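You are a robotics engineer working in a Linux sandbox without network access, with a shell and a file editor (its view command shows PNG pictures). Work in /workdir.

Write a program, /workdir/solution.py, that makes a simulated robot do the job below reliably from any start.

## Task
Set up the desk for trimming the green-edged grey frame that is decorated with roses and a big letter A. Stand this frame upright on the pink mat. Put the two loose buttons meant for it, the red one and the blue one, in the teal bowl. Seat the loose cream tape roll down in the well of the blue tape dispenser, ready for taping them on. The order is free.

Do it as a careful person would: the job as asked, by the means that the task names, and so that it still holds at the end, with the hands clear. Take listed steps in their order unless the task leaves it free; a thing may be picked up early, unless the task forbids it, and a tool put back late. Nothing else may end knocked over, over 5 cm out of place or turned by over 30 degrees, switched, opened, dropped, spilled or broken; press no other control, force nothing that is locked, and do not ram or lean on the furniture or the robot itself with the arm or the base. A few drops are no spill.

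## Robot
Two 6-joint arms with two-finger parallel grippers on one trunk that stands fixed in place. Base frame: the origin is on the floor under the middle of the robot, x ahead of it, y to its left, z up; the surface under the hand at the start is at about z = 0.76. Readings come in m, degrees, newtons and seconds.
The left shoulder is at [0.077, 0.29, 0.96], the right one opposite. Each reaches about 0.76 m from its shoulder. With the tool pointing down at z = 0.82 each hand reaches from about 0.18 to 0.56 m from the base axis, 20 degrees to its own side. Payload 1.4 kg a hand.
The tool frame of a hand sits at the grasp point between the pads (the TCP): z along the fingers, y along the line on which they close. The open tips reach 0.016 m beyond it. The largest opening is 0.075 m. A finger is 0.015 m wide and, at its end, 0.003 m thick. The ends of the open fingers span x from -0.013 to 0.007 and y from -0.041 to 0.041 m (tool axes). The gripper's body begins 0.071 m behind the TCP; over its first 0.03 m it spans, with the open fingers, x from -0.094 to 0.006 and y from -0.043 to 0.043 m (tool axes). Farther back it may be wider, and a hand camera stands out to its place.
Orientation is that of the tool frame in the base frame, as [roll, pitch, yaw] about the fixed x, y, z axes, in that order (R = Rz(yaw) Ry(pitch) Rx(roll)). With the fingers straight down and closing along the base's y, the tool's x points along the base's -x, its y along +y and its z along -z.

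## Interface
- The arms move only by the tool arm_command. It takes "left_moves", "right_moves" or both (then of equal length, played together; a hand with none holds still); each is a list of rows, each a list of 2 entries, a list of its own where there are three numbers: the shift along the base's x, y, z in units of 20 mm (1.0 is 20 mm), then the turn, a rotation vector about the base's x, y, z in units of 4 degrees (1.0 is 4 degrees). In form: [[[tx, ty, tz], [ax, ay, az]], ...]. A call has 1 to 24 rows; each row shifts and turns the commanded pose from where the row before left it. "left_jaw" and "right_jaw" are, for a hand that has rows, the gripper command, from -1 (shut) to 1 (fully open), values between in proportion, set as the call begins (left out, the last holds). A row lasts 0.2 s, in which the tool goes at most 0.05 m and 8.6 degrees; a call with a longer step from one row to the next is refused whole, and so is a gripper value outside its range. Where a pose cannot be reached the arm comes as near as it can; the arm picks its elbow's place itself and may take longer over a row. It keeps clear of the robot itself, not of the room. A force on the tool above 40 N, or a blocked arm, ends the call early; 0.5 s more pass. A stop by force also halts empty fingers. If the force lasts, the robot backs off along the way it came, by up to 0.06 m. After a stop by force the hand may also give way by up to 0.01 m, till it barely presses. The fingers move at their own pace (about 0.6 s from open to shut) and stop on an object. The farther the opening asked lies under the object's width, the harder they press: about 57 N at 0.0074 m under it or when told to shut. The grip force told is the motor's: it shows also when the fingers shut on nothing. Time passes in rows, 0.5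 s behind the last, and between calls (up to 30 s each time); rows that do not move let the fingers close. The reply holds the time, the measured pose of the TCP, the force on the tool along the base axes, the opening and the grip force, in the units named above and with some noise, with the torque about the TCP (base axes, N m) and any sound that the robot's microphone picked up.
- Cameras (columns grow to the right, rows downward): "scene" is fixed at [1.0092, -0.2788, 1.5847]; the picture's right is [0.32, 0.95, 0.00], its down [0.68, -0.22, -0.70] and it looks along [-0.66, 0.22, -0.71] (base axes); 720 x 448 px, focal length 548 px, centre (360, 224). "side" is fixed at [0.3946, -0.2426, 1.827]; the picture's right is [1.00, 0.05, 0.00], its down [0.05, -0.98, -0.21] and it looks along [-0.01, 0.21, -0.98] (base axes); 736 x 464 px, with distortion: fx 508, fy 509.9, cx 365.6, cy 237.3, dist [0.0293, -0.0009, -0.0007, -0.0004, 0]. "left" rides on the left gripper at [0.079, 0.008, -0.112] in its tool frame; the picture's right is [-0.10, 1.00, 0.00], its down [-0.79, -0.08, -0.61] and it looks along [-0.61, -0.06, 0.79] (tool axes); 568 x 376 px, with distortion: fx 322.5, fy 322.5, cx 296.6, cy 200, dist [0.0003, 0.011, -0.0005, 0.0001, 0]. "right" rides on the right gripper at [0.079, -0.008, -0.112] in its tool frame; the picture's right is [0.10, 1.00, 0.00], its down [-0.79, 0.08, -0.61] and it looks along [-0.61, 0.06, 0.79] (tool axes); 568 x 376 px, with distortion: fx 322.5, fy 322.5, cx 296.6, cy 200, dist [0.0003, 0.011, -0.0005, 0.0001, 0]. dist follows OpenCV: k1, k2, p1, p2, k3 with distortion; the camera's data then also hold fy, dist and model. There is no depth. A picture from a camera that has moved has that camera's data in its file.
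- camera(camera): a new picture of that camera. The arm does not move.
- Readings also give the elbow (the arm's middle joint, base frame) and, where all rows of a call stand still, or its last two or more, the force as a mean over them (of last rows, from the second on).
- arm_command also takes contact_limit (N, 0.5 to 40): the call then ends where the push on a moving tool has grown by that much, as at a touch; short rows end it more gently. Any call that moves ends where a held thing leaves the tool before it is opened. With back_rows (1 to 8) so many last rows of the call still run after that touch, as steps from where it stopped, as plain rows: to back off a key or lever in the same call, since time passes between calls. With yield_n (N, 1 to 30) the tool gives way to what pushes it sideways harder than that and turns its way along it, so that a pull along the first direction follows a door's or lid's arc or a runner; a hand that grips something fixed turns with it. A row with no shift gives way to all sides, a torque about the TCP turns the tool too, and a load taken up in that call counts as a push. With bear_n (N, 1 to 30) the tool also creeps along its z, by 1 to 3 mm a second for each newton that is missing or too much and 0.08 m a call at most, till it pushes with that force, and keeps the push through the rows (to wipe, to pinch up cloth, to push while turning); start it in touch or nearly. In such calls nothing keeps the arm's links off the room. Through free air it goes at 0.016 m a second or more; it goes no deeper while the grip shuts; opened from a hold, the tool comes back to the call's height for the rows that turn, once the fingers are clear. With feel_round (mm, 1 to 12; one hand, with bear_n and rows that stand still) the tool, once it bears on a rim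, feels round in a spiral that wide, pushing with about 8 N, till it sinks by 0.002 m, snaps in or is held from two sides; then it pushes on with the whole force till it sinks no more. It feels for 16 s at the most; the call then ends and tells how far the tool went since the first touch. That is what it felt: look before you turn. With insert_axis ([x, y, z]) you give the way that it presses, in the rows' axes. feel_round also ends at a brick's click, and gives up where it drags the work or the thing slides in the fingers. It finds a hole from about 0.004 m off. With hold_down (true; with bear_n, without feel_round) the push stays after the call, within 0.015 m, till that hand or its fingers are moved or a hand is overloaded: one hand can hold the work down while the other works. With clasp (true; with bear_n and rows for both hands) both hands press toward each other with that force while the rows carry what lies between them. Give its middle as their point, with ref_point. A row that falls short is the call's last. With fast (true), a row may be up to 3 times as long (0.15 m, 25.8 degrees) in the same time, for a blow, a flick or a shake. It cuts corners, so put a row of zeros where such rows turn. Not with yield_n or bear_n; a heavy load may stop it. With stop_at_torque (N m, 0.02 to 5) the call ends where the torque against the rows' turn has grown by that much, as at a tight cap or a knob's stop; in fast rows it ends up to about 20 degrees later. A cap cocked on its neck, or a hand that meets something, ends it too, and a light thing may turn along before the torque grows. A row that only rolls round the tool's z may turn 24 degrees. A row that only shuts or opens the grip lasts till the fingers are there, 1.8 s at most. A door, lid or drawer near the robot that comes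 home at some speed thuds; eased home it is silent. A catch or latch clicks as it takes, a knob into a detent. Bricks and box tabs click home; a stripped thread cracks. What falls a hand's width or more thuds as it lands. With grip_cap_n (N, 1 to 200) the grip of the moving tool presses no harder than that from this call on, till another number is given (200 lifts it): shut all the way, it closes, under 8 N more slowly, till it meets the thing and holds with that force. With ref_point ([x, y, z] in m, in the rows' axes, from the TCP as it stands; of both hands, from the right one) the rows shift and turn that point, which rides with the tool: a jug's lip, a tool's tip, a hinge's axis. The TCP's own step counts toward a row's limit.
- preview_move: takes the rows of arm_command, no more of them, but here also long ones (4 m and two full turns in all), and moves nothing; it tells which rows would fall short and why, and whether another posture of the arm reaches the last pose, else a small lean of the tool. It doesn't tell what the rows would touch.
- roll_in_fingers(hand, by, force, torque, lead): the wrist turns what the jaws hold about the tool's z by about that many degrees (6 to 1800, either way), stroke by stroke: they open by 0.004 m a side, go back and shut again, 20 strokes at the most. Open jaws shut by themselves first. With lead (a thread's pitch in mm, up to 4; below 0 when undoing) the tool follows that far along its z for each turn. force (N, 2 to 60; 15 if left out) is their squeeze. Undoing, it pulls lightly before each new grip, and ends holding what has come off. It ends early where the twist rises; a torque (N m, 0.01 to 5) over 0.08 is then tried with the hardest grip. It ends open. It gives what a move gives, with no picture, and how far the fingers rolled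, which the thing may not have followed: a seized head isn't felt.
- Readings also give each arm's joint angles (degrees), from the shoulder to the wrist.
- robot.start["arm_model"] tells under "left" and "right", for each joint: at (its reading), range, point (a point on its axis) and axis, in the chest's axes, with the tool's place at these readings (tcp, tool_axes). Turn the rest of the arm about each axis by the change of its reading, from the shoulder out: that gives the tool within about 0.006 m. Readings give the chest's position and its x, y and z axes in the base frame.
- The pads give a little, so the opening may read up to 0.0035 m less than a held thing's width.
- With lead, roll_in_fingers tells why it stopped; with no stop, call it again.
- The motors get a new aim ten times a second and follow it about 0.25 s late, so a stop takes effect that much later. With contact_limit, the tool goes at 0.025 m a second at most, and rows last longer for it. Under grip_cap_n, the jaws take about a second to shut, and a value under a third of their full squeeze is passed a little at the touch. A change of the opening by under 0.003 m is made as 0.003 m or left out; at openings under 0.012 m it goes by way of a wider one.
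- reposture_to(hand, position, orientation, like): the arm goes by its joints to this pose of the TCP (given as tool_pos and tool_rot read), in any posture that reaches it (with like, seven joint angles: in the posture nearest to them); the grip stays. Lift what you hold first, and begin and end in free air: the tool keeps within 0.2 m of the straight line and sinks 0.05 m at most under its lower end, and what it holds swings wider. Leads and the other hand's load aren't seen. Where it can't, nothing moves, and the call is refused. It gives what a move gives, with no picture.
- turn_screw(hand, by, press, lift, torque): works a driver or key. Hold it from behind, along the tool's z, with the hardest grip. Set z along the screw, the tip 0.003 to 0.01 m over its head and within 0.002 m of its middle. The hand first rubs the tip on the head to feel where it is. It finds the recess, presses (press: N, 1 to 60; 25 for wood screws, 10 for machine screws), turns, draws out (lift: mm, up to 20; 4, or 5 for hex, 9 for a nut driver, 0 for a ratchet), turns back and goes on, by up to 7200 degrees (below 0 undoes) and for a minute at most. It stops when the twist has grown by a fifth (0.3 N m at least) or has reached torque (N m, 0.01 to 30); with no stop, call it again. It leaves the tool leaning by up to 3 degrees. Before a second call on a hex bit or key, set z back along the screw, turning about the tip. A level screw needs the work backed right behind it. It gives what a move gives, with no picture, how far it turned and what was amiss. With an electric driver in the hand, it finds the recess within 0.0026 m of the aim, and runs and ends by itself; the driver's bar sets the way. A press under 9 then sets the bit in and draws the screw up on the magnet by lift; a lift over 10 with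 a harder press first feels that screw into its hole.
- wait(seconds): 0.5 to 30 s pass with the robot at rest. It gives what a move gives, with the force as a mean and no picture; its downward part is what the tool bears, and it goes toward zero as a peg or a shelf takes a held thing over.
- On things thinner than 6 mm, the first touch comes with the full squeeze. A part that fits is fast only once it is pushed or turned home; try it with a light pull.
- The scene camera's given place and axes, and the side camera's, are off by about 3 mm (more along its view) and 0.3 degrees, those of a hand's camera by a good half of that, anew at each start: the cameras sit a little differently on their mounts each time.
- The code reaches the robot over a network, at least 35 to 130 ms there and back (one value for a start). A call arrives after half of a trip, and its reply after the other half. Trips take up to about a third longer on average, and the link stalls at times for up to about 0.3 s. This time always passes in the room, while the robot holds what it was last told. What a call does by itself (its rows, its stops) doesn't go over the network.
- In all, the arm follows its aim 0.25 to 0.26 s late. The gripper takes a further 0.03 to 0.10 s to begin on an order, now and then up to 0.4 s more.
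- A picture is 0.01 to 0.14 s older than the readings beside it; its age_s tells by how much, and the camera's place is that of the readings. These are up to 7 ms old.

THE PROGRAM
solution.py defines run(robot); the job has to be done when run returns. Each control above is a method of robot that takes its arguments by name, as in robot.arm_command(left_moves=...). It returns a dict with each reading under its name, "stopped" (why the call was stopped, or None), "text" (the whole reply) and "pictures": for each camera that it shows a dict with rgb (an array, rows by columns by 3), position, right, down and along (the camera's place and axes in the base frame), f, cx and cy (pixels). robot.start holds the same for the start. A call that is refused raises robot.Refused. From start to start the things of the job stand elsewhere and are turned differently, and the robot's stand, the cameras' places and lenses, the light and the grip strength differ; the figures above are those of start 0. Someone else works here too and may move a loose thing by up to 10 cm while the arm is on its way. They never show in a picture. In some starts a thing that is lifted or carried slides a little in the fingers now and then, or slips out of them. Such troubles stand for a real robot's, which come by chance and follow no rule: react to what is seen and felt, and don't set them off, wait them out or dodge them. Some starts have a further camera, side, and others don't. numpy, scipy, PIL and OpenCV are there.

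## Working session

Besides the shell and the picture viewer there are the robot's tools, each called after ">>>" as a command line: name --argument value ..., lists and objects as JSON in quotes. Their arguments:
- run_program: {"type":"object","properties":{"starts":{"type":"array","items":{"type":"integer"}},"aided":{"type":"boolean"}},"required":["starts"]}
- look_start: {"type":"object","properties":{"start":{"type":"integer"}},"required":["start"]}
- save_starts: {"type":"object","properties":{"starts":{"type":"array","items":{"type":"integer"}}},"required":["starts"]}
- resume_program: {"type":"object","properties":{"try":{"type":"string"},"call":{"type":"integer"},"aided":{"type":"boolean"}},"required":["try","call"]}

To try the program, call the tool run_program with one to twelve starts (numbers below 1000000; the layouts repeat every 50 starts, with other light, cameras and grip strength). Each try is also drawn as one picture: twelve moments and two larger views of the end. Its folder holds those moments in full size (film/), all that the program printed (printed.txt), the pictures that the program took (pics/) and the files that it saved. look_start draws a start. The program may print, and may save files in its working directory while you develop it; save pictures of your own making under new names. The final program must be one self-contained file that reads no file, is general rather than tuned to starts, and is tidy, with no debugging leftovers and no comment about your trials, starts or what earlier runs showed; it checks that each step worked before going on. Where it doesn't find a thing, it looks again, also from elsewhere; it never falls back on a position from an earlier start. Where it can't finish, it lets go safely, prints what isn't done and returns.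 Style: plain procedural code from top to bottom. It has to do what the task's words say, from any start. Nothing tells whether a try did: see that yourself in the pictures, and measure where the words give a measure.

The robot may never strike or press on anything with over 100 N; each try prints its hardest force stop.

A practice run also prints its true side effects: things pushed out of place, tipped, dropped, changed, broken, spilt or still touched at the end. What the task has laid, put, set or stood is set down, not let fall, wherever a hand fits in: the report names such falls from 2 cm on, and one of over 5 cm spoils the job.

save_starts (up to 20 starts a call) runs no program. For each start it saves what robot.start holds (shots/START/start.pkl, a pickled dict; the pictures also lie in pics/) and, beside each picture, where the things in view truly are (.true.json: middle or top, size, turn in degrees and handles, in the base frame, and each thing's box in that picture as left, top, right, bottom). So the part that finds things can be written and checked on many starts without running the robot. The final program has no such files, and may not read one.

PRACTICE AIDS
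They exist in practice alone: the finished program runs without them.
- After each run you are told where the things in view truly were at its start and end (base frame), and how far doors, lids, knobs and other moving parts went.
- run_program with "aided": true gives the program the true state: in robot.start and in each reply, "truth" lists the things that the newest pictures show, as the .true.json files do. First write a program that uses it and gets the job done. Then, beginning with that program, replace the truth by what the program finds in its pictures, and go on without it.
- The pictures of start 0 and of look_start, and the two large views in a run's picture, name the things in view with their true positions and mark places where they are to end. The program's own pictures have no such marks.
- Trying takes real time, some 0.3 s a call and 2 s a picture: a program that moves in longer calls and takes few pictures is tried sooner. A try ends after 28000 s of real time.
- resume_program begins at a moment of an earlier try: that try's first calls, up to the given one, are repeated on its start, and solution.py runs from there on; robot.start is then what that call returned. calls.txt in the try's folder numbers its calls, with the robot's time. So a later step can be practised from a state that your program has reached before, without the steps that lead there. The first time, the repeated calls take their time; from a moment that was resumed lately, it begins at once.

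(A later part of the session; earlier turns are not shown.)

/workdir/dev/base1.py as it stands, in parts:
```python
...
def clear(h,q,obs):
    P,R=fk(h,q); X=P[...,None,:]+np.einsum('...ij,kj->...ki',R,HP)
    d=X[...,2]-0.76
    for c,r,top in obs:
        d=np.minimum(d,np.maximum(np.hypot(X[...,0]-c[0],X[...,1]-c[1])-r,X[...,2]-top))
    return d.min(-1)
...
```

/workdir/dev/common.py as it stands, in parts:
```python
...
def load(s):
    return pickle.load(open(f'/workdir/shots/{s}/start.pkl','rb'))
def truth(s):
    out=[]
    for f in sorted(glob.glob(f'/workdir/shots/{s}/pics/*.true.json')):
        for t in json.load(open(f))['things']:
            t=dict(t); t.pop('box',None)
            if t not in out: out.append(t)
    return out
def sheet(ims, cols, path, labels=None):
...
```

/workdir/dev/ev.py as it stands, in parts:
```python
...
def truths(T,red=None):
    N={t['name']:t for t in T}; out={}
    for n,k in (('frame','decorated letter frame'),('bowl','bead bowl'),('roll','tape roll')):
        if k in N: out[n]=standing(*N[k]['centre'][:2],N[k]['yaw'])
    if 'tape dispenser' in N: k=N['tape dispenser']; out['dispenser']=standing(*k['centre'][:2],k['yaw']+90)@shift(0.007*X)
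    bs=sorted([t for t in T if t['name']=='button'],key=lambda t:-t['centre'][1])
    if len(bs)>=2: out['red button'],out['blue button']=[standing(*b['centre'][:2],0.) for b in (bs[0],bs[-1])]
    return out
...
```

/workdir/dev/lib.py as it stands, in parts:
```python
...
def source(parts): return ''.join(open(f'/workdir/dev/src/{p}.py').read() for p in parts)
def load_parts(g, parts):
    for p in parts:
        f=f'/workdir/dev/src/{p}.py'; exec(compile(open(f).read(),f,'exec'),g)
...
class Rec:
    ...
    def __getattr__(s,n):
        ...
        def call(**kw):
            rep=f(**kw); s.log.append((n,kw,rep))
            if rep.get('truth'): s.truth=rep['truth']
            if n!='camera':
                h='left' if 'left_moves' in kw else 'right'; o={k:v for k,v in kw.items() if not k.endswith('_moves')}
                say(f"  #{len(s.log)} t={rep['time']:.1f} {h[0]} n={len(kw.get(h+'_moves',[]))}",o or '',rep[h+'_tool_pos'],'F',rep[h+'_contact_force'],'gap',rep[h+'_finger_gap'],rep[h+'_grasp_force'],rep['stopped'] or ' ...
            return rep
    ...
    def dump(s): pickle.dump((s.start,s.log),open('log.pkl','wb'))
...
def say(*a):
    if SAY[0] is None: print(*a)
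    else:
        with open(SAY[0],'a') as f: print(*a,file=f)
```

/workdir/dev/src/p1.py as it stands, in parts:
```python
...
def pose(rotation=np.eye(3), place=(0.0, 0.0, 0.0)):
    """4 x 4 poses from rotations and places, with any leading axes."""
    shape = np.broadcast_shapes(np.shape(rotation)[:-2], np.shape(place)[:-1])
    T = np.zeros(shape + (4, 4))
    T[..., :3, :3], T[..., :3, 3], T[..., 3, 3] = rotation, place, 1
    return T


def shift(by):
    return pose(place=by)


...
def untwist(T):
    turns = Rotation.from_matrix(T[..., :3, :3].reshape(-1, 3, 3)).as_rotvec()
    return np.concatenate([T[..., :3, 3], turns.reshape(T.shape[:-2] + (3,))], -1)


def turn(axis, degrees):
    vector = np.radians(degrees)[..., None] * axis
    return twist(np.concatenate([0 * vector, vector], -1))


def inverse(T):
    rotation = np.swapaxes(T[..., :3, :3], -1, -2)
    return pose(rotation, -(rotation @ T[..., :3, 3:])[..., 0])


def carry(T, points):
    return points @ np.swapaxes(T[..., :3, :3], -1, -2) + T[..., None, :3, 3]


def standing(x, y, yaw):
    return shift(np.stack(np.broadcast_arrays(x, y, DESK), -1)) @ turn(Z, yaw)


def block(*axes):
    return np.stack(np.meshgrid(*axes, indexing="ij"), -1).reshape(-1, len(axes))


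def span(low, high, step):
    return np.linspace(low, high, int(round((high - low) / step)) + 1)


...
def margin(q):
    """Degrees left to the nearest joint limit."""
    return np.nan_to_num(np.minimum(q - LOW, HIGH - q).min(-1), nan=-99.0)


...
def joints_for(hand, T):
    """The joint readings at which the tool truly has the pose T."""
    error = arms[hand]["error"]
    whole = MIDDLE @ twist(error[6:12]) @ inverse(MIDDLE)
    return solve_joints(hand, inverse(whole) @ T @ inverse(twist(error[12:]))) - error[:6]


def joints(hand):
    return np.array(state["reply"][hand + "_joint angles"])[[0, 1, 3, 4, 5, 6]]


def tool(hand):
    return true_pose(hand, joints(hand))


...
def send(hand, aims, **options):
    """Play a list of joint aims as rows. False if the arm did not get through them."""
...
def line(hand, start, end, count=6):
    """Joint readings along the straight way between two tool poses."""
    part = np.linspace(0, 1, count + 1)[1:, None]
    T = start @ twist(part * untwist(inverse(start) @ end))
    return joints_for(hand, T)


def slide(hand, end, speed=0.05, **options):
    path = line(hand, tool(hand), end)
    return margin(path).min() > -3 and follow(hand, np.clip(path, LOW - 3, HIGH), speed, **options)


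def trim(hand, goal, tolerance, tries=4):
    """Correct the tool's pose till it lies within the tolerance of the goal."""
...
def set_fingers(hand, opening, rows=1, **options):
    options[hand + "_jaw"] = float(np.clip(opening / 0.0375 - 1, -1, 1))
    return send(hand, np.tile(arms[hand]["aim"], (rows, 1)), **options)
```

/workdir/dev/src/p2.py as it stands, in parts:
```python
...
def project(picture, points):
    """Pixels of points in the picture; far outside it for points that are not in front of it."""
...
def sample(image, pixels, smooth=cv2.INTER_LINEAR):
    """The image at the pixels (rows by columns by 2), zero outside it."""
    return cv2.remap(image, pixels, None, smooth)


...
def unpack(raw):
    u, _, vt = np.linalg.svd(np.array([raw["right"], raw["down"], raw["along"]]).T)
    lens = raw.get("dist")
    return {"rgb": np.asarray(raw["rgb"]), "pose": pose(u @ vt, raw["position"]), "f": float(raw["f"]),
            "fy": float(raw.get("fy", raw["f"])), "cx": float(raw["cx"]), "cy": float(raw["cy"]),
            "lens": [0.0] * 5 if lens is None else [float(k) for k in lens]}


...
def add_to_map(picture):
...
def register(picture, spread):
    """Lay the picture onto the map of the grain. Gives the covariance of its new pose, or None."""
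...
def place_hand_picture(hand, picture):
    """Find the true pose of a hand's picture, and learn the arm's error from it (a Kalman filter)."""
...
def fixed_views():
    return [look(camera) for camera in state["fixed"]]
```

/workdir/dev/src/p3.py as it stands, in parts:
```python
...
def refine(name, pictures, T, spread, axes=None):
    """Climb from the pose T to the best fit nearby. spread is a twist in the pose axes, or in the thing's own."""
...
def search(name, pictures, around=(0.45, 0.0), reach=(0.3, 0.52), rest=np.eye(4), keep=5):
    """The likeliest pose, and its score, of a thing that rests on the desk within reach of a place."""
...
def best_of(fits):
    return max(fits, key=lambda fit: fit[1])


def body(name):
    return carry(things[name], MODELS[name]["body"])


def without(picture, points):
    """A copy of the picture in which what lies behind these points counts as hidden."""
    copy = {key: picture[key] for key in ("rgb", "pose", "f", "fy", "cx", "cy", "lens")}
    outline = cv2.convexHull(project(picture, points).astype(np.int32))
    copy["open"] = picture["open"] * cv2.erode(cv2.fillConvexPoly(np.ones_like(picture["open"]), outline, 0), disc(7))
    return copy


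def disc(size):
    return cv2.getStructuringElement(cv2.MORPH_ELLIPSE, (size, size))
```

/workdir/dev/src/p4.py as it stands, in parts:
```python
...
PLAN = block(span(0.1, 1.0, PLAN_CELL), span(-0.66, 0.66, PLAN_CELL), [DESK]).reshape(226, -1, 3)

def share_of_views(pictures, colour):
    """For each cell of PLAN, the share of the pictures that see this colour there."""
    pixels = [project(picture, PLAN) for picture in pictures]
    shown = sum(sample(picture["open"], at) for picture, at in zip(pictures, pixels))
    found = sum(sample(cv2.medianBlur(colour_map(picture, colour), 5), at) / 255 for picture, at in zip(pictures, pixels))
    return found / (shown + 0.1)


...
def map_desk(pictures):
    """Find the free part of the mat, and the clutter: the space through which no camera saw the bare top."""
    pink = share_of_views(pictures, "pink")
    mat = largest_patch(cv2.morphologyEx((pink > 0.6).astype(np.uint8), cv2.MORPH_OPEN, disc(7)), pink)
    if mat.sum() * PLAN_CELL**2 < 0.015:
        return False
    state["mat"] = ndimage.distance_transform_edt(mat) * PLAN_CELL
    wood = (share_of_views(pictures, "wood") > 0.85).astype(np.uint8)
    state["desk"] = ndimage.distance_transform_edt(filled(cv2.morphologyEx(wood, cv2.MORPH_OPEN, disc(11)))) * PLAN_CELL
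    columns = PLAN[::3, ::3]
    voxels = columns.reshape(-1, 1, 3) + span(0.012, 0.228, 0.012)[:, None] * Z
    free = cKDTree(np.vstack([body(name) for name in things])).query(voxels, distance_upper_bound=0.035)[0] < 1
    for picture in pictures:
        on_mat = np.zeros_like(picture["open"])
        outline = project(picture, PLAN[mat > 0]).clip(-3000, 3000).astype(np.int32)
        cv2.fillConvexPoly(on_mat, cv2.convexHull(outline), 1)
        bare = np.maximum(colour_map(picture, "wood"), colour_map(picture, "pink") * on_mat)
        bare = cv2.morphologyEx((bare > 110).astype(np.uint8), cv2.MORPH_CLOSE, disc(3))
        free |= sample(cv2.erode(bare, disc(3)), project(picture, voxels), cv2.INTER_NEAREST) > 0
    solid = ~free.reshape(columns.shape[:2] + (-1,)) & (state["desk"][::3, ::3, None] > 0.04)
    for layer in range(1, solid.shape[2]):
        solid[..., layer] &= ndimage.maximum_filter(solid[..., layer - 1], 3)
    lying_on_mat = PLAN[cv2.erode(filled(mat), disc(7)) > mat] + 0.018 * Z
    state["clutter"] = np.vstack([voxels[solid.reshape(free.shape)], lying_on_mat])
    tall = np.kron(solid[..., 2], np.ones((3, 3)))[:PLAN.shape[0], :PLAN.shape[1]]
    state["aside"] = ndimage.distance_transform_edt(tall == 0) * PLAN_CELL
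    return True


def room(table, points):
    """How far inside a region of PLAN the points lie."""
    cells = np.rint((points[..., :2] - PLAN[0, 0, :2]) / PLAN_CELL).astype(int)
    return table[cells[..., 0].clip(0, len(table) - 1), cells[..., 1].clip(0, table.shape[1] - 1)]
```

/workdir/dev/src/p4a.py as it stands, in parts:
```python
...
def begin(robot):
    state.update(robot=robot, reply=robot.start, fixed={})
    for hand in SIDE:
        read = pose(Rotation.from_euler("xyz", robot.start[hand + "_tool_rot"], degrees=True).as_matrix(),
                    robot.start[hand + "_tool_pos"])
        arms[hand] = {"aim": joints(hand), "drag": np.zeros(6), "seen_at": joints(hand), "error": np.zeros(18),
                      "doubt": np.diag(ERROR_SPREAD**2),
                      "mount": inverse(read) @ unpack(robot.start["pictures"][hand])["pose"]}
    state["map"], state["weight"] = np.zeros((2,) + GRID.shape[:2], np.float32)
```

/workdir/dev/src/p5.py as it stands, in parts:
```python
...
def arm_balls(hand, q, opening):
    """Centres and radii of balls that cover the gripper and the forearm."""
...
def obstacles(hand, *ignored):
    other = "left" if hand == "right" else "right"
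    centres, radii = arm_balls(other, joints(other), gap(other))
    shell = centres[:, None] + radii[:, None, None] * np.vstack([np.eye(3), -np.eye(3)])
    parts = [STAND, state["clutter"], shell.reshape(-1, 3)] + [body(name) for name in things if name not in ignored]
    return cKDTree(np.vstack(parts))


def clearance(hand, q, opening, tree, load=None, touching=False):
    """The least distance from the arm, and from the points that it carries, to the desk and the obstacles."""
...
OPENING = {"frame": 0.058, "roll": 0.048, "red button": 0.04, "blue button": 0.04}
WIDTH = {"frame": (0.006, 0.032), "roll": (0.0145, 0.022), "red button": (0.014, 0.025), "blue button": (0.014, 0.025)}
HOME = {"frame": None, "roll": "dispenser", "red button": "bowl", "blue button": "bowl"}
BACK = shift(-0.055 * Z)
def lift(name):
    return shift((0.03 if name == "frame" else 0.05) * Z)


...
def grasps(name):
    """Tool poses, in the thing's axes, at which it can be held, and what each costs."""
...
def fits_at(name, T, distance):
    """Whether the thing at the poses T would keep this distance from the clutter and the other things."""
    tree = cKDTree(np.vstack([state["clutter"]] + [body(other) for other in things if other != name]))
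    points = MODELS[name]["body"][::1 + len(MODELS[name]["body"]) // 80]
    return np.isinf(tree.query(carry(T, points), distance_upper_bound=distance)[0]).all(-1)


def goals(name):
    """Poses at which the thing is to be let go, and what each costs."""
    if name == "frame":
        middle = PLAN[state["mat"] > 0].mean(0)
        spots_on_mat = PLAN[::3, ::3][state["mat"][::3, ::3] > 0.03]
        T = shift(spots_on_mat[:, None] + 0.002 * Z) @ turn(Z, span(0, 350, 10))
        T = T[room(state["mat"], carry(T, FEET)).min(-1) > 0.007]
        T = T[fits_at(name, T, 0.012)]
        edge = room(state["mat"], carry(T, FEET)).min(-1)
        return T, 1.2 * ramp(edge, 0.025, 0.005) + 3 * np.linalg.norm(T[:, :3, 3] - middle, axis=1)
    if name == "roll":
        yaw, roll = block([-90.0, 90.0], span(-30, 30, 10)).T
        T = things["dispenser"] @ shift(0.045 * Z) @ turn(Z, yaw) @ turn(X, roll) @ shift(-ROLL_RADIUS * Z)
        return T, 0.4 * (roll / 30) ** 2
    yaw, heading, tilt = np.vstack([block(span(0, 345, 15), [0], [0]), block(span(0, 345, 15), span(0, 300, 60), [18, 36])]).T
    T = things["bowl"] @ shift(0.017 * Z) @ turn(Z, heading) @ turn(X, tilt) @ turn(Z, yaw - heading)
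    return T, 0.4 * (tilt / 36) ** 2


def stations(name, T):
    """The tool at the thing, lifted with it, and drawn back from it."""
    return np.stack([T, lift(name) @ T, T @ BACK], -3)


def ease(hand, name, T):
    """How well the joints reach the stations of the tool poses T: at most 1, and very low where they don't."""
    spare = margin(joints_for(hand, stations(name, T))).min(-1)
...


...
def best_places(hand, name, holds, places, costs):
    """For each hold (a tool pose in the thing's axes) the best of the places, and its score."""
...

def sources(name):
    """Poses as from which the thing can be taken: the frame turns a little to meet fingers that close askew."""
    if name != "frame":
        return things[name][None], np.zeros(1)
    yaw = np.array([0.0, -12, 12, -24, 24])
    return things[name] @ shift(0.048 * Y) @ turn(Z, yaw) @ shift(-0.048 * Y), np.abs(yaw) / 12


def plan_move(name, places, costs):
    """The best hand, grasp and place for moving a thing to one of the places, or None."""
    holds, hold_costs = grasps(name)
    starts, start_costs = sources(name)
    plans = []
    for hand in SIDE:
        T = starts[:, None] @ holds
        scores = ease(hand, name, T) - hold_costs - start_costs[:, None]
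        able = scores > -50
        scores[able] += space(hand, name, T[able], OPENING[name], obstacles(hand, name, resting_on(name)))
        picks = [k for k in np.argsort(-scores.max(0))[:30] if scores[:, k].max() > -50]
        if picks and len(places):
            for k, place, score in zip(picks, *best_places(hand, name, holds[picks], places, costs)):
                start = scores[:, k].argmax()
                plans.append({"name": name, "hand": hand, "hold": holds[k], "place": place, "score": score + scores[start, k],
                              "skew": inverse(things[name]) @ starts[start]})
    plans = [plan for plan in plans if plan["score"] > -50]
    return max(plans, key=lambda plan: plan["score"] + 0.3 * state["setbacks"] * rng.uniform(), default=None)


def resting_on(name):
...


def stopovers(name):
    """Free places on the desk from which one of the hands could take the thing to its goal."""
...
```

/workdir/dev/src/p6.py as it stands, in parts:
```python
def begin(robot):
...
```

```bash
cd /workdir/dev; cat > t24.py <<'EOF'
from ev import *
import types
def setup(s):
    d=C.load(s); begin(types.SimpleNamespace(start=d)); state['reply']=dict(d)
    for h in SIDE: state['reply'][h+'_joint angles']=np.insert(PARK,2,0)
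    V=pickle.load(open(f'/workdir/tmp/views{s}.pkl','rb')); things.update(truths(C.truth(s))); map_desk(list(V.values())); return V
if __name__=='__main__':
  ims=[]
  for s,n in ((23,'red button'),(33,'roll'),(36,'frame'),(15,'frame')):
    V=setup(s); ims.append(V['side']['rgb']); print(s,{k:(v[:2,3].round(3).tolist(),round(np.degrees(untwist(v)[5]))) for k,v in things.items()})
    H,_=grasps(n); P,c=goals(n)
    for h in SIDE:
        T=sources(n)[0][:,None]@H; e=ease(h,n,T); q=joints_for(h,stations(n,T[e>-50]))
        print(h,'src reach',(e>-50).sum(),'clear',np.sort(clearance(h,q,OPENING[n],obstacles(h,n),touching=True).min(-1))[::-1][:6]*1e3, 'best margins',margin(joints_for(h,stations(n,T))).max((0,1)))
        T=P[:,None]@H; e=ease(h,n,T); q=joints_for(h,stations(n,T[e>-50][:3000]))
        print(h,'dst reach',(e>-50).sum(),'clear',np.sort(clearance(h,q,0.033,obstacles(h,n,'dispenser' if n=='roll' else None),touching=True).min(-1))[::-1][:6]*1e3)
  C.sheet(ims,2,'/workdir/tmp/s.png')
EOF
python3 t24.py
```

```text
23 {'frame': ([0.319, 0.122], 94), 'bowl': ([0.709, -0.238], 63), 'roll': ([0.513, 0.071], 84), 'dispenser': ([0.648, -0.002], 45), 'red button': ([0.508, -0.09], 0), 'blue button': ([0.558, -0.11], 0)}
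left src reach 4 clear [ 25.574   2.894 -23.442 -25.331] best margins [ 8.781 10.351 22.984]
left dst reach 0 clear []
right src reach 57 clear [30.    28.683 28.683 28.683 28.683 28.059] best margins [64.387 58.362 61.613]
right dst reach 2208 clear [0.518 0.518 0.518 0.518 0.518 0.518]
33 {'frame': ([0.422, 0.255], -137), 'bowl': ([0.433, -0.27], 142), 'roll': ([0.543, 0.063], 158), 'dispenser': ([0.507, -0.01], 0), 'red button': ([0.371, 0.028], 0), 'blue button': ([0.376, -0.091], 0)}
left src reach 0 clear [] best margins [-99. -99. -99.]
left dst reach 30 clear [45. 45. 45. 45. 45. 45.]
right src reach 0 clear [] best margins [  5.768 -26.343  18.902]
right dst reach 30 clear [45. 45. 45. 45. 45. 45.]
36 {'frame': ([0.275, 0.333], 2), 'bowl': ([0.362, -0.168], -141), 'roll': ([0.336, 0.161], -161), 'dispenser': ([0.407, -0.01], 0), 'red button': ([0.413, 0.135], 0), 'blue button': ([0.202, -0.105], 0)}
left src reach 45 clear [-2.752 -3.34  -5.866 -6.59  -7.192 -7.804] best margins [46.941 40.786 31.628]
left dst reach 443 clear [45. 45. 45. 45. 45. 45.]
right src reach 0 clear [] best margins [-23.    -23.     20.386]
right dst reach 474 clear [45. 45. 45. 45. 45. 45.]
15 {'frame': ([0.346, 0.258], 29), 'bowl': ([0.305, -0.198], 175), 'roll': ([0.312, 0.106], -40), 'dispenser': ([0.407, -0.06], 0), 'red button': ([0.223, 0.005], 0), 'blue button': ([0.234, -0.084], 0)}
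left src reach 43 clear [  4.072  -3.364  -8.864  -9.772 -12.771 -13.764] best margins [50.254 48.983 47.573]
left dst reach 593 clear [45. 45. 45. 45. 45. 45.]
right src reach 10 clear [ -1.236  -6.541 -13.431 -17.01  -17.558 -17.961] best margins [48.162 52.804 43.691]
right dst reach 664 clear [45. 45. 45. 45. 45. 45.]
```

View /workdir/tmp/s.png

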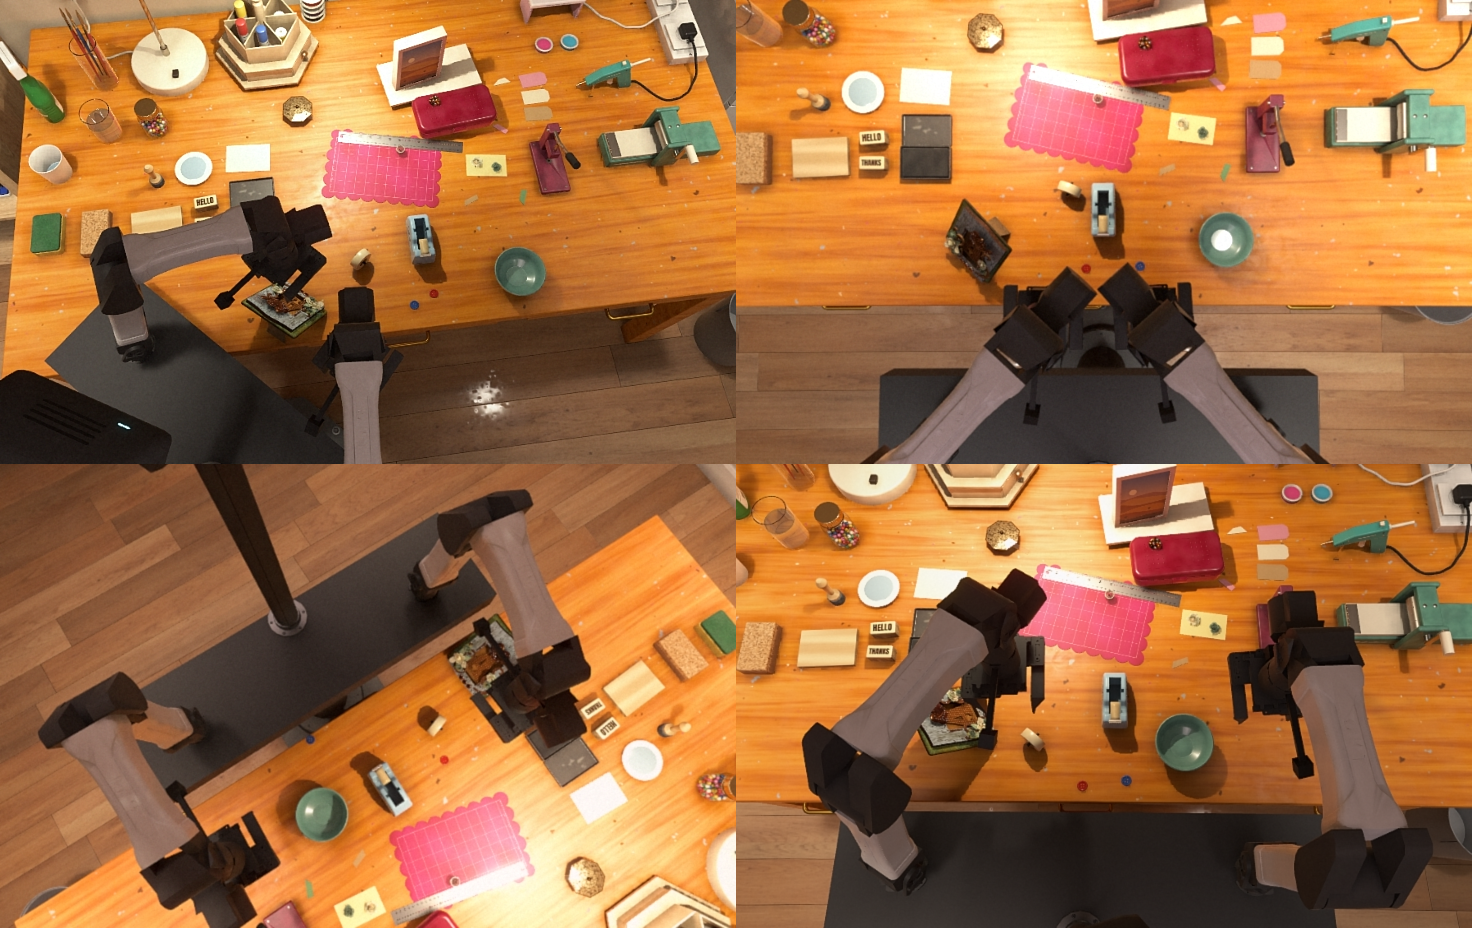

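```bash
cd /workdir/dev; cat > t25.py <<'EOF'
from t24 import *
for s,n in ((36,'frame'),(15,'frame'),(30,'frame'),(23,'red button')):
    V=setup(s); H,_=grasps(n)
    for h in SIDE:
        T=(sources(n)[0][:3,None] if n=='frame' else goals(n)[0][::7,None])@H; e=ease(h,n,T); T=T[e>-50]
        if not len(T): continue
        q=joints_for(h,stations(n,T)); c,r=arm_balls(h,q,OPENING[n] if n=='frame' else 0.033); tree=obstacles(h,n); d,i=tree.query(c); hz=c[...,2]-DESK+0.03*(np.arange(len(r))<26); f=np.minimum(d,hz)-r
        for k in np.argsort(-f.min((1,2)))[:4]:
            st,b=np.unravel_index(f[k].argmin(),f[k].shape); print(s,h,round(f[k].min()*1e3),'station',st,'ball',b,c[k,st,b],'desk' if hz[k,st,b]<d[k,st,b] else ('stand' if i[k,st,b]<len(STAND) else 'clutter' if i[k,st,b]<len(STAND)+len(state['clutter']) else 'thing',tree.data[i[k,st,b]]),'z',T[k,:3,2],q[k,0].round())
EOF
python3 t25.py
```

```text
36 left -3 station 0 ball 24 [0.137 0.446 0.868] ('stand', array([0.14 , 0.44 , 0.855])) z [ 0.398 -0.624 -0.673] [-71.   9. 141.  65.  55.  98.]
36 left -3 station 0 ball 38 [0.239 0.466 1.006] ('clutter', array([0.244, 0.468, 0.988])) z [ 0.519 -0.527 -0.673] [-73.  -1. 151.  59.  50. 109.]
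36 left -6 station 0 ball 38 [0.078 0.369 0.868] ('stand', array([0.08 , 0.36 , 0.855])) z [ 0.876 -0.284 -0.389] [-74. -11. 156.  38.  23. -51.]
36 left -7 station 2 ball 38 [0.034 0.334 0.889] ('stand', array([0.02 , 0.34 , 0.892])) z [ 0.916 -0.096 -0.389] [-73. -34. 170.  20.  25. -21.]
15 left -10 station 0 ball 38 [0.263 0.371 0.989] ('clutter', array([0.268, 0.36 , 0.988])) z [ 0.203 -0.629 -0.751] [-27.  26. 107.  55.  49.   5.]
15 left -14 station 0 ball 38 [0.266 0.368 0.975] ('clutter', array([0.268, 0.36 , 0.976])) z [ 0.184 -0.602 -0.777] [-21.  24. 106.  53.  51.  -5.]
15 left -16 station 0 ball 38 [0.253 0.355 0.975] ('clutter', array([0.256, 0.36 , 0.976])) z [ 0.305 -0.55  -0.777] [-25.  18. 115.  43.  51.   6.]
15 left -17 station 0 ball 38 [0.243 0.343 0.954] ('clutter', array([0.244, 0.348, 0.952])) z [ 0.425 -0.506 -0.751] [-22.  11. 124.  30.  51.   5.]
15 right -7 station 1 ball 16 [0.264 0.241 0.971] ('clutter', array([0.268, 0.24 , 0.976])) z [ 0.755  0.656 -0.   ] [ 80.  57.  93. -61. 129. -39.]
15 right -17 station 2 ball 38 [0.158 0.136 0.821] ('stand', array([0.16, 0.14, 0.82])) z [ 0.875  0.485 -0.   ] [ 83.  63.  80. -54. 144. -39.]
15 right -18 station 1 ball 29 [0.229 0.239 0.98 ] ('clutter', array([0.232, 0.24 , 0.988])) z [ 0.836  0.511 -0.201] [ 81.  55.  82. -30. 138. -27.]
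15 right -18 station 0 ball 29 [0.237 0.258 0.962] ('clutter', array([0.232, 0.264, 0.964])) z [ 0.86   0.331 -0.389] [ 81.  61.  56.  12. 143.  -9.]
30 right 5 station 0 ball 38 [ 0.501 -0.021  0.838] ('thing', array([ 0.499, -0.034,  0.815])) z [ 0.007  0.98  -0.201] [26. 71. 48. -5. 29. 18.]
30 right -17 station 2 ball 38 [ 0.521 -0.067  0.811] ('thing', array([ 0.519, -0.065,  0.815])) z [-0.035  0.999 -0.   ] [ 25.  80.  43. -34.  23.  39.]
30 right -17 station 2 ball 38 [ 0.473 -0.053  0.811] ('thing', array([ 0.474, -0.055,  0.815])) z [ 0.174  0.985 -0.   ] [ 27.  68.  69. -48.  37.  39.]
23 right 1 station 0 ball 13 [ 0.679 -0.201  0.814] ('thing', array([ 0.675, -0.191,  0.806])) z [ 0.632 -0.204 -0.747] [ 10.  75.  35.  31. 108.  14.]
23 right 1 station 0 ball 13 [ 0.679 -0.201  0.814] ('thing', array([ 0.675, -0.191,  0.806])) z [ 0.632 -0.204 -0.747] [ 10.  75.  35.  31. 108.  14.]
23 right 1 station 0 ball 13 [ 0.679 -0.201  0.814] ('thing', array([ 0.675, -0.191,  0.806])) z [ 0.632 -0.204 -0.747] [ 10.  75.  35.  31. 108.  14.]
23 right 1 station 0 ball 13 [ 0.679 -0.201  0.814] ('thing', array([ 0.675, -0.191,  0.806])) z [ 0.632 -0.204 -0.747] [ 10.  75.  35.  31. 108.  14.]
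```

```bash
cd /workdir/dev; python3 - <<'EOF'
s=open('src/p4.py').read()
s=s.replace('''        free |= sample(cv2.erode(bare, disc(3)), project(picture, voxels), cv2.INTER_NEAREST) > 0
    solid = ~free.reshape(columns.shape[:2] + (-1,)) & (state["desk"][::3, ::3, None] > 0.04)
    for layer in range(1, solid.shape[2]):
        solid[..., layer] &= ndimage.maximum_filter(solid[..., layer - 1], 3)
''','''        pixels = project(picture, voxels)
        free |= sample(cv2.erode(bare, disc(3)), pixels, cv2.INTER_NEAREST) > 0
        views += sample(picture["open"], pixels)
    solid = (~free & (views >= 2)).reshape(columns.shape[:2] + (-1,)) & (state["desk"][::3, ::3, None] > 0.04)
    solid = np.logical_and.accumulate(solid, axis=2)
''').replace('''    for picture in pictures:
        on_mat''','''    views = np.zeros(free.shape, int)
    for picture in pictures:
        on_mat''')
open('src/p4.py','w').write(s)
s=open('src/p5.py').read()
a=s.index("def sources(name)"); b=s.index("def plan_move")
s=s[:a]+'''def sources(name):
    """Poses as from which the thing can be taken: frame and roll turn a little to meet fingers that close askew."""
    if name == "frame":
        pivot, (yaw, lean) = shift(0.048 * Y), block(span(-24, 24, 12), [0]).T
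    elif name == "roll" and not resting_on(name):
        pivot, (yaw, lean) = shift(0.04 * Z), block(span(-30, 30, 15), span(-24, 24, 12)).T
    else:
        pivot, (yaw, lean) = np.eye(4), np.zeros((2, 1))
    return things[name] @ pivot @ turn(Z, yaw) @ turn(Y, lean) @ inverse(pivot), np.abs(yaw) / 15 + np.abs(lean) / 10


'''+s[b:]
s=s.replace('''    yaw, heading, tilt = np.vstack([block(span(0, 345, 15), [0], [0]), block(span(0, 345, 15), span(0, 300, 60), [18, 36])]).T
    T = things["bowl"] @ shift(0.017 * Z) @ turn(Z, heading) @ turn(X, tilt) @ turn(Z, yaw - heading)
    return T, 0.4 * (tilt / 36) ** 2
''','''    yaws, heights = span(0, 345, 15), [0.016, 0.025]
    yaw, heading, tilt, height = np.vstack([block(yaws, [0], [0], heights), block(yaws, yaws[::4], [16, 32], heights)]).T
    T = things["bowl"] @ shift(height[:, None] * Z) @ turn(Z, heading) @ turn(X, tilt) @ turn(Z, yaw - heading)
    return T, 0.4 * (tilt / 32) ** 2 + 100 * (height - heights[0])
''')
s=s.replace('''PLAN[::3, ::3][state["mat"][::3, ::3] > 0.03]''','''PLAN[::2, ::2][state["mat"][::2, ::2] > 0.045]''').replace("T = T[fits_at(name, T, 0.012)]","T = T[fits_at(name, T, 0.01)]")
open('src/p5.py','w').write(s)
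EOF
cat > src/p6.py <<'EOF'
# ---------------------------------------------------------------- looking things up

SURVEY = np.array([[-24.0, -10, 97, 75, 56, 108], [42, 10, 72, 82, 100, 30], [36, -28, 109, 74, 117, -96]])
LIKELY, SURE = 0.85, 1.1
ON_DESK = np.array([0.004, 0.004, 0, 0, 0, 0.05])
IN_BOWL = shift(0.007 * Z)


def note(*words):
    pass


def level(T):
    """Upright axes on the desk under a pose."""
    return standing(T[0, 3], T[1, 3], np.degrees(np.arctan2(T[1, 0], T[0, 0])))


def roll_over_dispenser(pictures):
    """The best fit of the roll seated in the dispenser, or caught higher up in it."""
    seat = things["dispenser"] @ turn(Z, 90.0)
    return best_of([refine("roll", pictures, seat @ shift((height - ROLL_RADIUS) * Z), [0.001, wide, 0.003, 0, 0, 0.02])
                    for height, wide in [(SEAT, 0.001), (0.047, 0.002), (0.058, 0.005)]])


def button_in_bowl(name, pictures):
    """The best fit of a button in the bowl, where the other one may partly cover it."""
    T, score = search(name, pictures, things["bowl"][:2, 3], (0.024, 0.024), IN_BOWL, keep=2)
    return T, score + 0.3


def find(name, pictures):
    """Look for a thing all over the desk and at its goal, and forget it if it isn't there."""
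    fits = [search(name, pictures, *([(0.53, 0.0), (0.36, 0.52)] if name in things else []))]
    if HOME.get(name) in things:
        fits.append(roll_over_dispenser(pictures) if name == "roll" else button_in_bowl(name, pictures))
    things[name], score = best_of(fits)
    note("find", name, things[name], [fit[1] for fit in fits])
    if score < SURE - 0.1:
        del things[name]


def refit(name, pictures, precise=True):
    """Follow a thing with new pictures. False if they show it neither at its place nor near it."""
    old = things[name]
    spread = ON_DESK * [1, 1, 1, 1, 1, len(MODELS[name]["yaws"]) > 1]
    here = refine(name, pictures, old, spread)
    if here[1] > 1.45:
        there = here
    else:
        there = search(name, pictures, old[:2, 3], (0.125, 0.125), keep=3)
    moved = there[1] > max(SURE, here[1] + (0.15 if precise else 0.4))
    note("refit", name, (there if moved else here)[0], [here[1], there[1]], moved)
    if moved or (precise and here[1] > LIKELY):
        things[name] = (there if moved else here)[0]
    return moved or here[1] > LIKELY


def park(hand):
    return np.abs(joints(hand) - PARK).max() < 3 or travel(hand, PARK, 0.2)


def hand_views(postures):
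    pictures = []
    for hand in SIDE:
        for q in postures:
            if travel(hand, q, 0.2):
                pictures.append(look(hand))
        park(hand)
    return pictures


def survey(first=False, wander=0.0):
    """Look the desk over with all cameras, and find everything anew."""
    for hand in SIDE:
        park(hand)
    pictures = []
    if first:
        pictures = [map_grain(), *start_views()]
    pictures += hand_views((SURVEY + wander * rng.normal(size=SURVEY.shape) * [12, 4, 4, 2, 8, 15]).clip(LOW + 4, HIGH - 4))
    for picture in pictures:
        if first and picture["camera"] in SIDE and picture["placed"]:
            add_to_map(picture)
    pictures = [picture for picture in pictures if picture["placed"] and picture["camera"] in SIDE] + fixed_views()
    for name in MODELS:
        find(name, pictures)
    if things and "mat" not in state:
        map_desk(pictures)


def map_grain():
    """Take the scene camera's view of the desk as the map, and lay the side camera's onto it."""
    scene = look("scene")
    state["fixed"]["scene"] = scene["pose"]
    add_to_map(scene)
    if "side" in state["robot"].start["pictures"]:
        side = look("side")
        if register(side, np.array([0.006] * 3 + [0.01] * 3)) is not None:
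            state["fixed"]["side"] = side["pose"]
            add_to_map(side)
    return scene


def start_views():
    pictures = [dict(unpack(state["robot"].start["pictures"][hand]), camera=hand) for hand in SIDE]
    for picture in pictures:
        place_hand_picture(picture["camera"], picture)
    return pictures


def done(name):
    if name not in things or HOME[name] not in [None, *things]:
        return False
    T = things[name]
    if name == "frame":
        return "mat" in state and T[2, 2] > 0.95 and room(state["mat"], carry(T, FEET * 0.9)).min() > 0
    place = carry(inverse(things[HOME[name]]) @ T, np.array([ROLL_RADIUS * Z]))[0]
    if name == "roll":
        return np.hypot(*place[:2]) < 0.005 and place[2] < SEAT + 0.005
    return np.hypot(*place[:2]) < 0.042


# ---------------------------------------------------------------- taking and placing

def holding(hand, name):
    return WIDTH[name][0] < gap(hand) < WIDTH[name][1]


def settle(hand):
    """Let the arm come to rest; it takes longer when stretched."""
    send(hand, np.tile(arms[hand]["aim"], (5 if joints(hand)[2] < 50 else 1, 1)))


def close_view(hand):
    settle(hand)
    return look(hand)


def lower_onto(hand, T, beyond):
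    """Lower the tool to the pose T and a little beyond, or to where it touches."""
    for limit in (7, 11):
        slide(hand, shift(-beyond * Z) @ T, 0.02, exact=True, contact_limit=limit)
        if tool(hand)[2, 3] < T[2, 3] + 0.004:
            return True
    return False


def approach(plan):
    """Bring the open fingers round the thing. False if it is no longer where the plan holds."""
    name, hand = plan["name"], plan["hand"]
    planned = things[name]

    def target():
        return things[name] @ plan["skew"] @ plan["hold"]

    def still_there(pictures):
        if not refit(name, pictures):
            del things[name]
            return False
        return np.abs(carry(planned, MODELS[name]["body"]) - body(name)).max() < 0.016

    set_fingers(hand, OPENING[name])
    if not travel(hand, joints_for(hand, target() @ BACK)):
        return False
    if not still_there([close_view(hand)] + (fixed_views() if name == "frame" else [])):
        return False
    above = shift(0.008 * ("button" in name) * Z)
    slide(hand, above @ target() @ shift(-0.03 * Z))
    if not slide(hand, above @ target(), 0.04, exact=True):
        return False
    if not still_there([close_view(hand)] + (fixed_views() if name == "frame" else [])):
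        return False
    trim(hand, above @ target(), 0.003 if name == "frame" else 0.002)
    return "button" not in name or lower_onto(hand, target(), 0.005)


def take(plan):
    name, hand = plan["name"], plan["hand"]
    if not approach(plan):
        return False
    set_fingers(hand, 0.0, 2, grip_cap_n=200)
    grip = inverse(tool(hand)) @ things[name] @ plan["skew"]
    grip = shift(-(grip @ plan["hold"])[1, 3] * Y) @ grip
    state["held"][hand] = name, grip
    note("took", name, hand)
    return holding(hand, name) and slide(hand, lift(name) @ tool(hand), 0.06) and holding(hand, name)


def regauge(hand, pictures):
    """Measure how the thing sits in the fingers, in which it may have slid."""
    name, grip = state["held"][hand]
    T = pictures[0]["pose"] @ inverse(arms[hand]["mount"])
    spread = {"frame": [0.004, 0.002, 0.004, 0.02, 0.08, 0.02], "roll": [0.003, 0.0015, 0.003, 0.015, 0, 0.015]}[name]
    fit, score = refine(name, pictures, T @ grip, spread, T)
    note("regauge", name, fit, [score], untwist(inverse(T) @ fit @ inverse(grip)))
    if score > 0.6:
        state["held"][hand] = name, inverse(T) @ fit
    return score > 0.6


def tool_for(hand, place):
    return place @ inverse(state["held"][hand][1])


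def bring(plan, over):
    """Carry the held thing to the pose over, or as near to it as the joints allow."""
    hand = plan["hand"]
    q = joints_for(hand, tool_for(hand, over))
    if margin(q) < 0:
        q = joints_for(hand, over @ plan["hold"])
    return margin(q) > -2 and travel(hand, q, 0.13) and holding(hand, plan["name"])


def let_go(hand, opening):
    """Open the fingers and draw them back along their length."""
    set_fingers(hand, opening, 2)
    name, grip = state["held"].pop(hand, (None, None))
    if name:
        things[name] = tool(hand) @ grip
    back_off(hand)


def back_off(hand):
    for away in (tool(hand) @ BACK, tool(hand) @ shift(-0.035 * Z), shift(0.04 * Z) @ tool(hand)):
        if margin(line(hand, tool(hand), away)).min() > -3:
            return slide(hand, away, 0.05)
    return False


def set_down(plan):
    """Stand the held thing at the plan's place on the desk or the mat."""
    name, hand, place = plan["name"], plan["hand"], plan["place"]
    if not bring(plan, lift(name) @ place):
        return False
    pictures = [close_view(hand)]
    if "button" not in name:
        regauge(hand, pictures + (fixed_views() if name == "frame" else []))
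    near = tool_for(hand, shift(0.012 * Z) @ place)
    slide(hand, near)
    trim(hand, near, 0.003, 2)
    if not holding(hand, name) or not lower_onto(hand, tool_for(hand, place), 0.003):
        return False
    let_go(hand, OPENING[name])
    things[name] = shift((place[2, 3] - DESK) * Z) @ level(things[name])
    return refit(name, [close_view(hand)] + fixed_views())


def drop_in_bowl(plan):
    name, hand = plan["name"], plan["hand"]
    inside, before = inverse(things["bowl"]) @ plan["place"], things["bowl"]
    if not bring(plan, lift(name) @ plan["place"]):
        return False
    if not refit("bowl", [close_view(hand)] + fixed_views()):
        return False
    if np.linalg.norm(things["bowl"][:3, 3] - before[:3, 3]) > 0.015:
        return False
    place = things["bowl"] @ inside
    trim(hand, tool_for(hand, lift(name) @ place), 0.004, 2)
    slide(hand, tool_for(hand, place), 0.04, exact=True)
    if not holding(hand, name) or np.linalg.norm((tool(hand) - tool_for(hand, place))[:3, 3]) > 0.012:
        return False
    let_go(hand, gap(hand) + 0.011)
    things[name], score = button_in_bowl(name, [close_view(hand)])
    note("in bowl", name, things[name], [score])
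    return score > LIKELY


def axle(hand):
    """Where the middle of the held roll lies in the dispenser's axes."""
    return carry(inverse(things["dispenser"]) @ tool(hand) @ state["held"][hand][1], np.array([ROLL_RADIUS * Z]))[0]


def seat_roll(plan):
    hand = plan["hand"]
    inside = inverse(things["dispenser"]) @ plan["place"]

    def at(height, along=0.0, across=0.0):
        return things["dispenser"] @ shift([along, across, height - 0.045]) @ inside

    def sight():
        picture = close_view(hand)
        seen = regauge(hand, [picture])
        held = carry(picture["pose"] @ inverse(arms[hand]["mount"]) @ state["held"][hand][1], MODELS["roll"]["body"])
        T, score = refine("dispenser", [without(picture, held)], things["dispenser"], [0.0015, 0.0015, 0, 0, 0, 0.015])
        note("sight", "dispenser", T, [score], axle(hand))
        if score > LIKELY:
            things["dispenser"] = T
        return seen and score > LIKELY and holding(hand, "roll")

    if not bring(plan, at(0.095)):
        return False
    for attempt in range(3):
        if not sight():
            return False
        trim(hand, tool_for(hand, at(0.086)), 0.0012, 5)
        note("over", axle(hand))
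        slide(hand, tool_for(hand, at(0.062)), 0.025, exact=True, contact_limit=8)
        sight()
        trim(hand, tool_for(hand, at(0.061)), 0.0012, 4)
        note("near", axle(hand))
        tips = carry(tool(hand), block([-0.005, 0.007], [0.0], [0.016]))[:, 2].min() - DESK
        depth = max(SEAT, axle(hand)[2] - (tips - WALL_TOP) + 0.001)
        for along in (0.0, 0.003, -0.003):
            slide(hand, tool_for(hand, at(depth, along)), 0.015, exact=along == 0, contact_limit=8)
            note("down", axle(hand), depth)
            if axle(hand)[2] < max(depth + 0.003, 0.05):
                break
        sight()
        if axle(hand)[2] < 0.053:
            let_go(hand, 0.036)
            things["roll"], score = roll_over_dispenser([close_view(hand)] + fixed_views())
            note("seated", "roll", things["roll"], [score])
            return score > LIKELY
        slide(hand, tool_for(hand, at(0.095)), 0.04)
    return False


def free_hand(hand):
    """After a setback: set down what the hand still holds, open it and draw it back."""
    name = state["held"].get(hand, (None,))[0]
    if name and holding(hand, name):
        things[name] = tool(hand) @ state["held"][hand][1]
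        places = standing(*block(span(0.25, 0.62, 0.02), span(-0.36, 0.4, 0.02), span(0, 330, 30)).T)
        places = places[(room(state["desk"], places[:, :3, 3]) > 0.08) & (room(state["mat"], places[:, :3, 3]) == 0)]
        hold = inverse(state["held"][hand][1])
        hold = max(grasps(name)[0], key=lambda grasp: np.trace(inverse(grasp) @ hold) - 20 * np.linalg.norm((grasp - hold)[:3, 3]))
        places = places[ease(hand, name, places @ hold) > -50]
        places = places[fits_at(name, places, 0.03)]
        if len(places):
            (place,), (score,) = best_places(hand, name, hold[None], places, 5 * np.linalg.norm(places[:, :3, 3] - things[name][:3, 3], axis=1))
            if score > -50 and set_down({"name": name, "hand": hand, "place": place, "hold": hold}):
                return
    if hand in state["held"]:
        let_go(hand, OPENING[name])
    elif tool(hand)[2, 3] < DESK + 0.2:
        back_off(hand)


def next_plan(names):
    """A move that brings one of the things to its goal, else one that brings it nearer."""
    plans = []
    for name in names:
        plans.append(plan_move(name, *goals(name)))
        if plans[-1] and plans[-1]["score"] > 5:
            return dict(plans[-1], final=True)
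    if any(plans):
        return dict(max(filter(None, plans), key=lambda plan: plan["score"]), final=True)
    for name in names:
        plan = plan_move(name, *stopovers(name))
        if plan:
            return dict(plan, final=False)
    return None


def carry_out(plan):
    name = plan["name"]
    if not park("left" if plan["hand"] == "right" else "right") or not take(plan):
        return False
    if name == "frame" or not plan["final"]:
        return set_down(plan)
    return seat_roll(plan) if name == "roll" else drop_in_bowl(plan)


def begin(robot):
    things.clear()
    state.clear()
    state.update(robot=robot, reply=robot.start, fixed={}, held={}, setbacks=0, clutter=np.zeros((0, 3)),
                 aside=np.ones(PLAN.shape[:2]))
    state["map"], state["weight"] = np.zeros((2,) + GRID.shape[:2], np.float32)
    for hand in SIDE:
        read = pose(Rotation.from_euler("xyz", robot.start[hand + "_tool_rot"], degrees=True).as_matrix(),
                    robot.start[hand + "_tool_pos"])
        arms[hand] = {"aim": joints(hand), "drag": np.zeros(6), "seen_at": joints(hand), "error": np.zeros(18),
                      "doubt": np.diag(ERROR_SPREAD**2),
                      "mount": inverse(read) @ unpack(robot.start["pictures"][hand])["pose"]}


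JOBS = {"roll": "the tape roll is not seated in the dispenser", "frame": "the frame does not stand on the mat",
        "red button": "the red button is not in the bowl", "blue button": "the blue button is not in the bowl"}


def run(robot):
    begin(robot)
    survey(first=True)
    surveys = 1
    for _ in range(24):
        open_jobs = [name for name in JOBS if not done(name)]
        if not open_jobs and surveys:
            break
        ready = [name for name in open_jobs if name in things and HOME[name] in [None, *things] and "mat" in state]
        plan = next_plan(ready)
        if plan is None:
            if surveys >= 3:
                break
            survey(wander=float(surveys > 0))
            surveys += 1
            continue
        note("plan", plan)
        surveys = 0
        if not carry_out(plan):
            state["setbacks"] += 1
            note("setback")
            had = plan["hand"] in state["held"] or plan["name"] not in things
            free_hand(plan["hand"])
            if had:
                survey()
                surveys = 1
    for hand in SIDE:
        park(hand)
    left = [JOBS[name] for name in JOBS if not done(name)]
    print("Not done: " + "; ".join(left) + "." if left else "Done.")
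EOF
cat > hooks.py <<'EOF'
from lib import *
def install(g):
    np=g['np']; state=g['state']; things=g['things']
    def tru(name):
        T=state['robot'].truth
        if not T: return None
        k={'frame':'decorated letter frame','bowl':'bead bowl','roll':'tape roll','dispenser':'tape dispenser'}.get(name,'button')
        return [t for t in T if t['name']==k]
    def fmt(name,T):
        c={'roll':[0,0,0.0255],'dispenser':[-0.007,0,0.028],'frame':[0,0,0.069],'bowl':[0,0,0.023]}.get(name,[0,0,0.002]); P=T[:3,:3]@c+T[:3,3]; yaw=np.degrees(np.arctan2(T[1,0],T[0,0]))
        s=f'{(P*1e3).round(1)} yaw {yaw:.0f}'; t=tru(name)
        if t:
            t=min(t,key=lambda t:np.linalg.norm(P-t['centre'])); a=(yaw-t['yaw']-90*(name=='dispenser')+90)%180-90
            s+=f" err {((P-t['centre'])*1e3).round(1)}"+('' if 'b' in name else f' {a:.1f}')
        return s
    def note(tag,*a):
        if tag=='plan': p=a[0]; say('PLAN',p['name'],p['hand'],'final' if p['final'] else 'STOPOVER',f"{p['score']:.1f}",'place',p['place'][:3,3],'skew',np.degrees(g['untwist'](p['skew'])[3:]).round(),'q',g['joints_for'](p['hand'],things[p['name']]@p['skew']@p['hold']).round(),g['joints_for'](p['hand'],p['place']@p['hold']).round())
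        elif len(a)>2 and np.shape(a[1])==(4,4): say(tag,a[0],fmt(a[0],a[1]),np.round(a[2],2),*[(np.asarray(x)*1e3).round(1) if isinstance(x,np.ndarray) else x for x in a[3:]])
        else: say(tag,*[(np.asarray(x)*1e3).round(1) if isinstance(x,(np.ndarray,float)) else x for x in a])
    g['note']=note
    look0=g['look']
    def look(c):
        p=look0(c)
        if c in g['SIDE']: say(f"  pic#{getattr(state['robot'],'i',0) if isinstance(state['robot'],Replay) else len(state['robot'].log)}",c[0],'' if p['placed'] else 'UNPLACED',f"q={p['quality']:.2f} a={p['area']*1e4:.0f} chi={p.get('chi',-1):.0f}",(p.get('miss',np.zeros(6))*[1e3,1e3,1e3,57,57,57]).round(1))
        return p
    g['look']=look
    travel0=g['travel']
    def travel(*a,**k):
        ok=travel0(*a,**k)
        if not ok: say('TRAVEL FAILED',a)
        return ok
    g['travel']=travel
PARTS=['p1','p2','p3','p4','p5','p6']
def dev_run(robot):
    g={}; load_parts(g,PARTS); install(g); robot=Rec(robot); open('source.py','w').write(source(PARTS)); t=time.process_time()
    try: g['run'](robot)
    finally: robot.dump(); say('cpu',time.process_time()-t)
EOF
cat > /workdir/solution.py <<'EOF'
import sys; sys.path.insert(0,'/workdir/dev')
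from hooks import dev_run
def run(robot): dev_run(robot)
EOF
export OMP_NUM_THREADS=1; (python3 t23.py 8 15 21 23 30 2>/dev/null > /tmp/a.txt & python3 t23.py 33 36 39 11 38 2>/dev/null > /tmp/b.txt; wait); cat /tmp/a.txt /tmp/b.txt
```

```text
 8 | r 7.6 t20,40 | l 4.1 t67,67 e8 k0 | r 6.7 t0,16 | r 6.5 t0,16 lever 186 1s
15 | r 8.0 t10,10 | l 5.4 t39,39 e16 k0 | r 7.1 t0,nan | r 6.6 t12,12 lever 190 1s
21 | l 7.7 t10,30 | l 6.2 t67,67 e12 k0 | r 7.1 t0,0 | r 6.6 t0,16 lever 97 1s
23 | r 6.4 t30,50 | l 6.8 t41,41 e13 k0 | r 5.1 t12,44 | r 4.0 t12,44 lever 176 1s
30 | r 7.9 t10,20 | r 4.2 t67,67 e12 k-24 | r 7.0 t12,12 | r 6.6 t12,12 lever 158 1s
33 | l 6.5 t20,30 | r 6.6 t48,48 e11 k0 | r 7.1 t0,0 | r 6.6 t12,12 lever 77 1s
36 | l 8.0 t10,10 | l 6.6 t41,41 e16 k0 | l 6.7 t0,16 | r 6.7 t0,0 lever 141 1s
39 | r 7.8 t20,20 | l 6.4 t67,67 e12 k0 | r 6.8 t0,0 | r 6.5 t0,16 lever 61 1s
11 | r 5.1 t20,40 | l 6.9 t39,39 e13 k0 | r 6.3 t24,40 | r 4.9 t24,22 lever 156 1s
38 | r 3.4 t20,20 | r 6.2 t67,67 e11 k0 | r 7.0 t0,16 | r 6.6 t12,12 lever 124 1s
```

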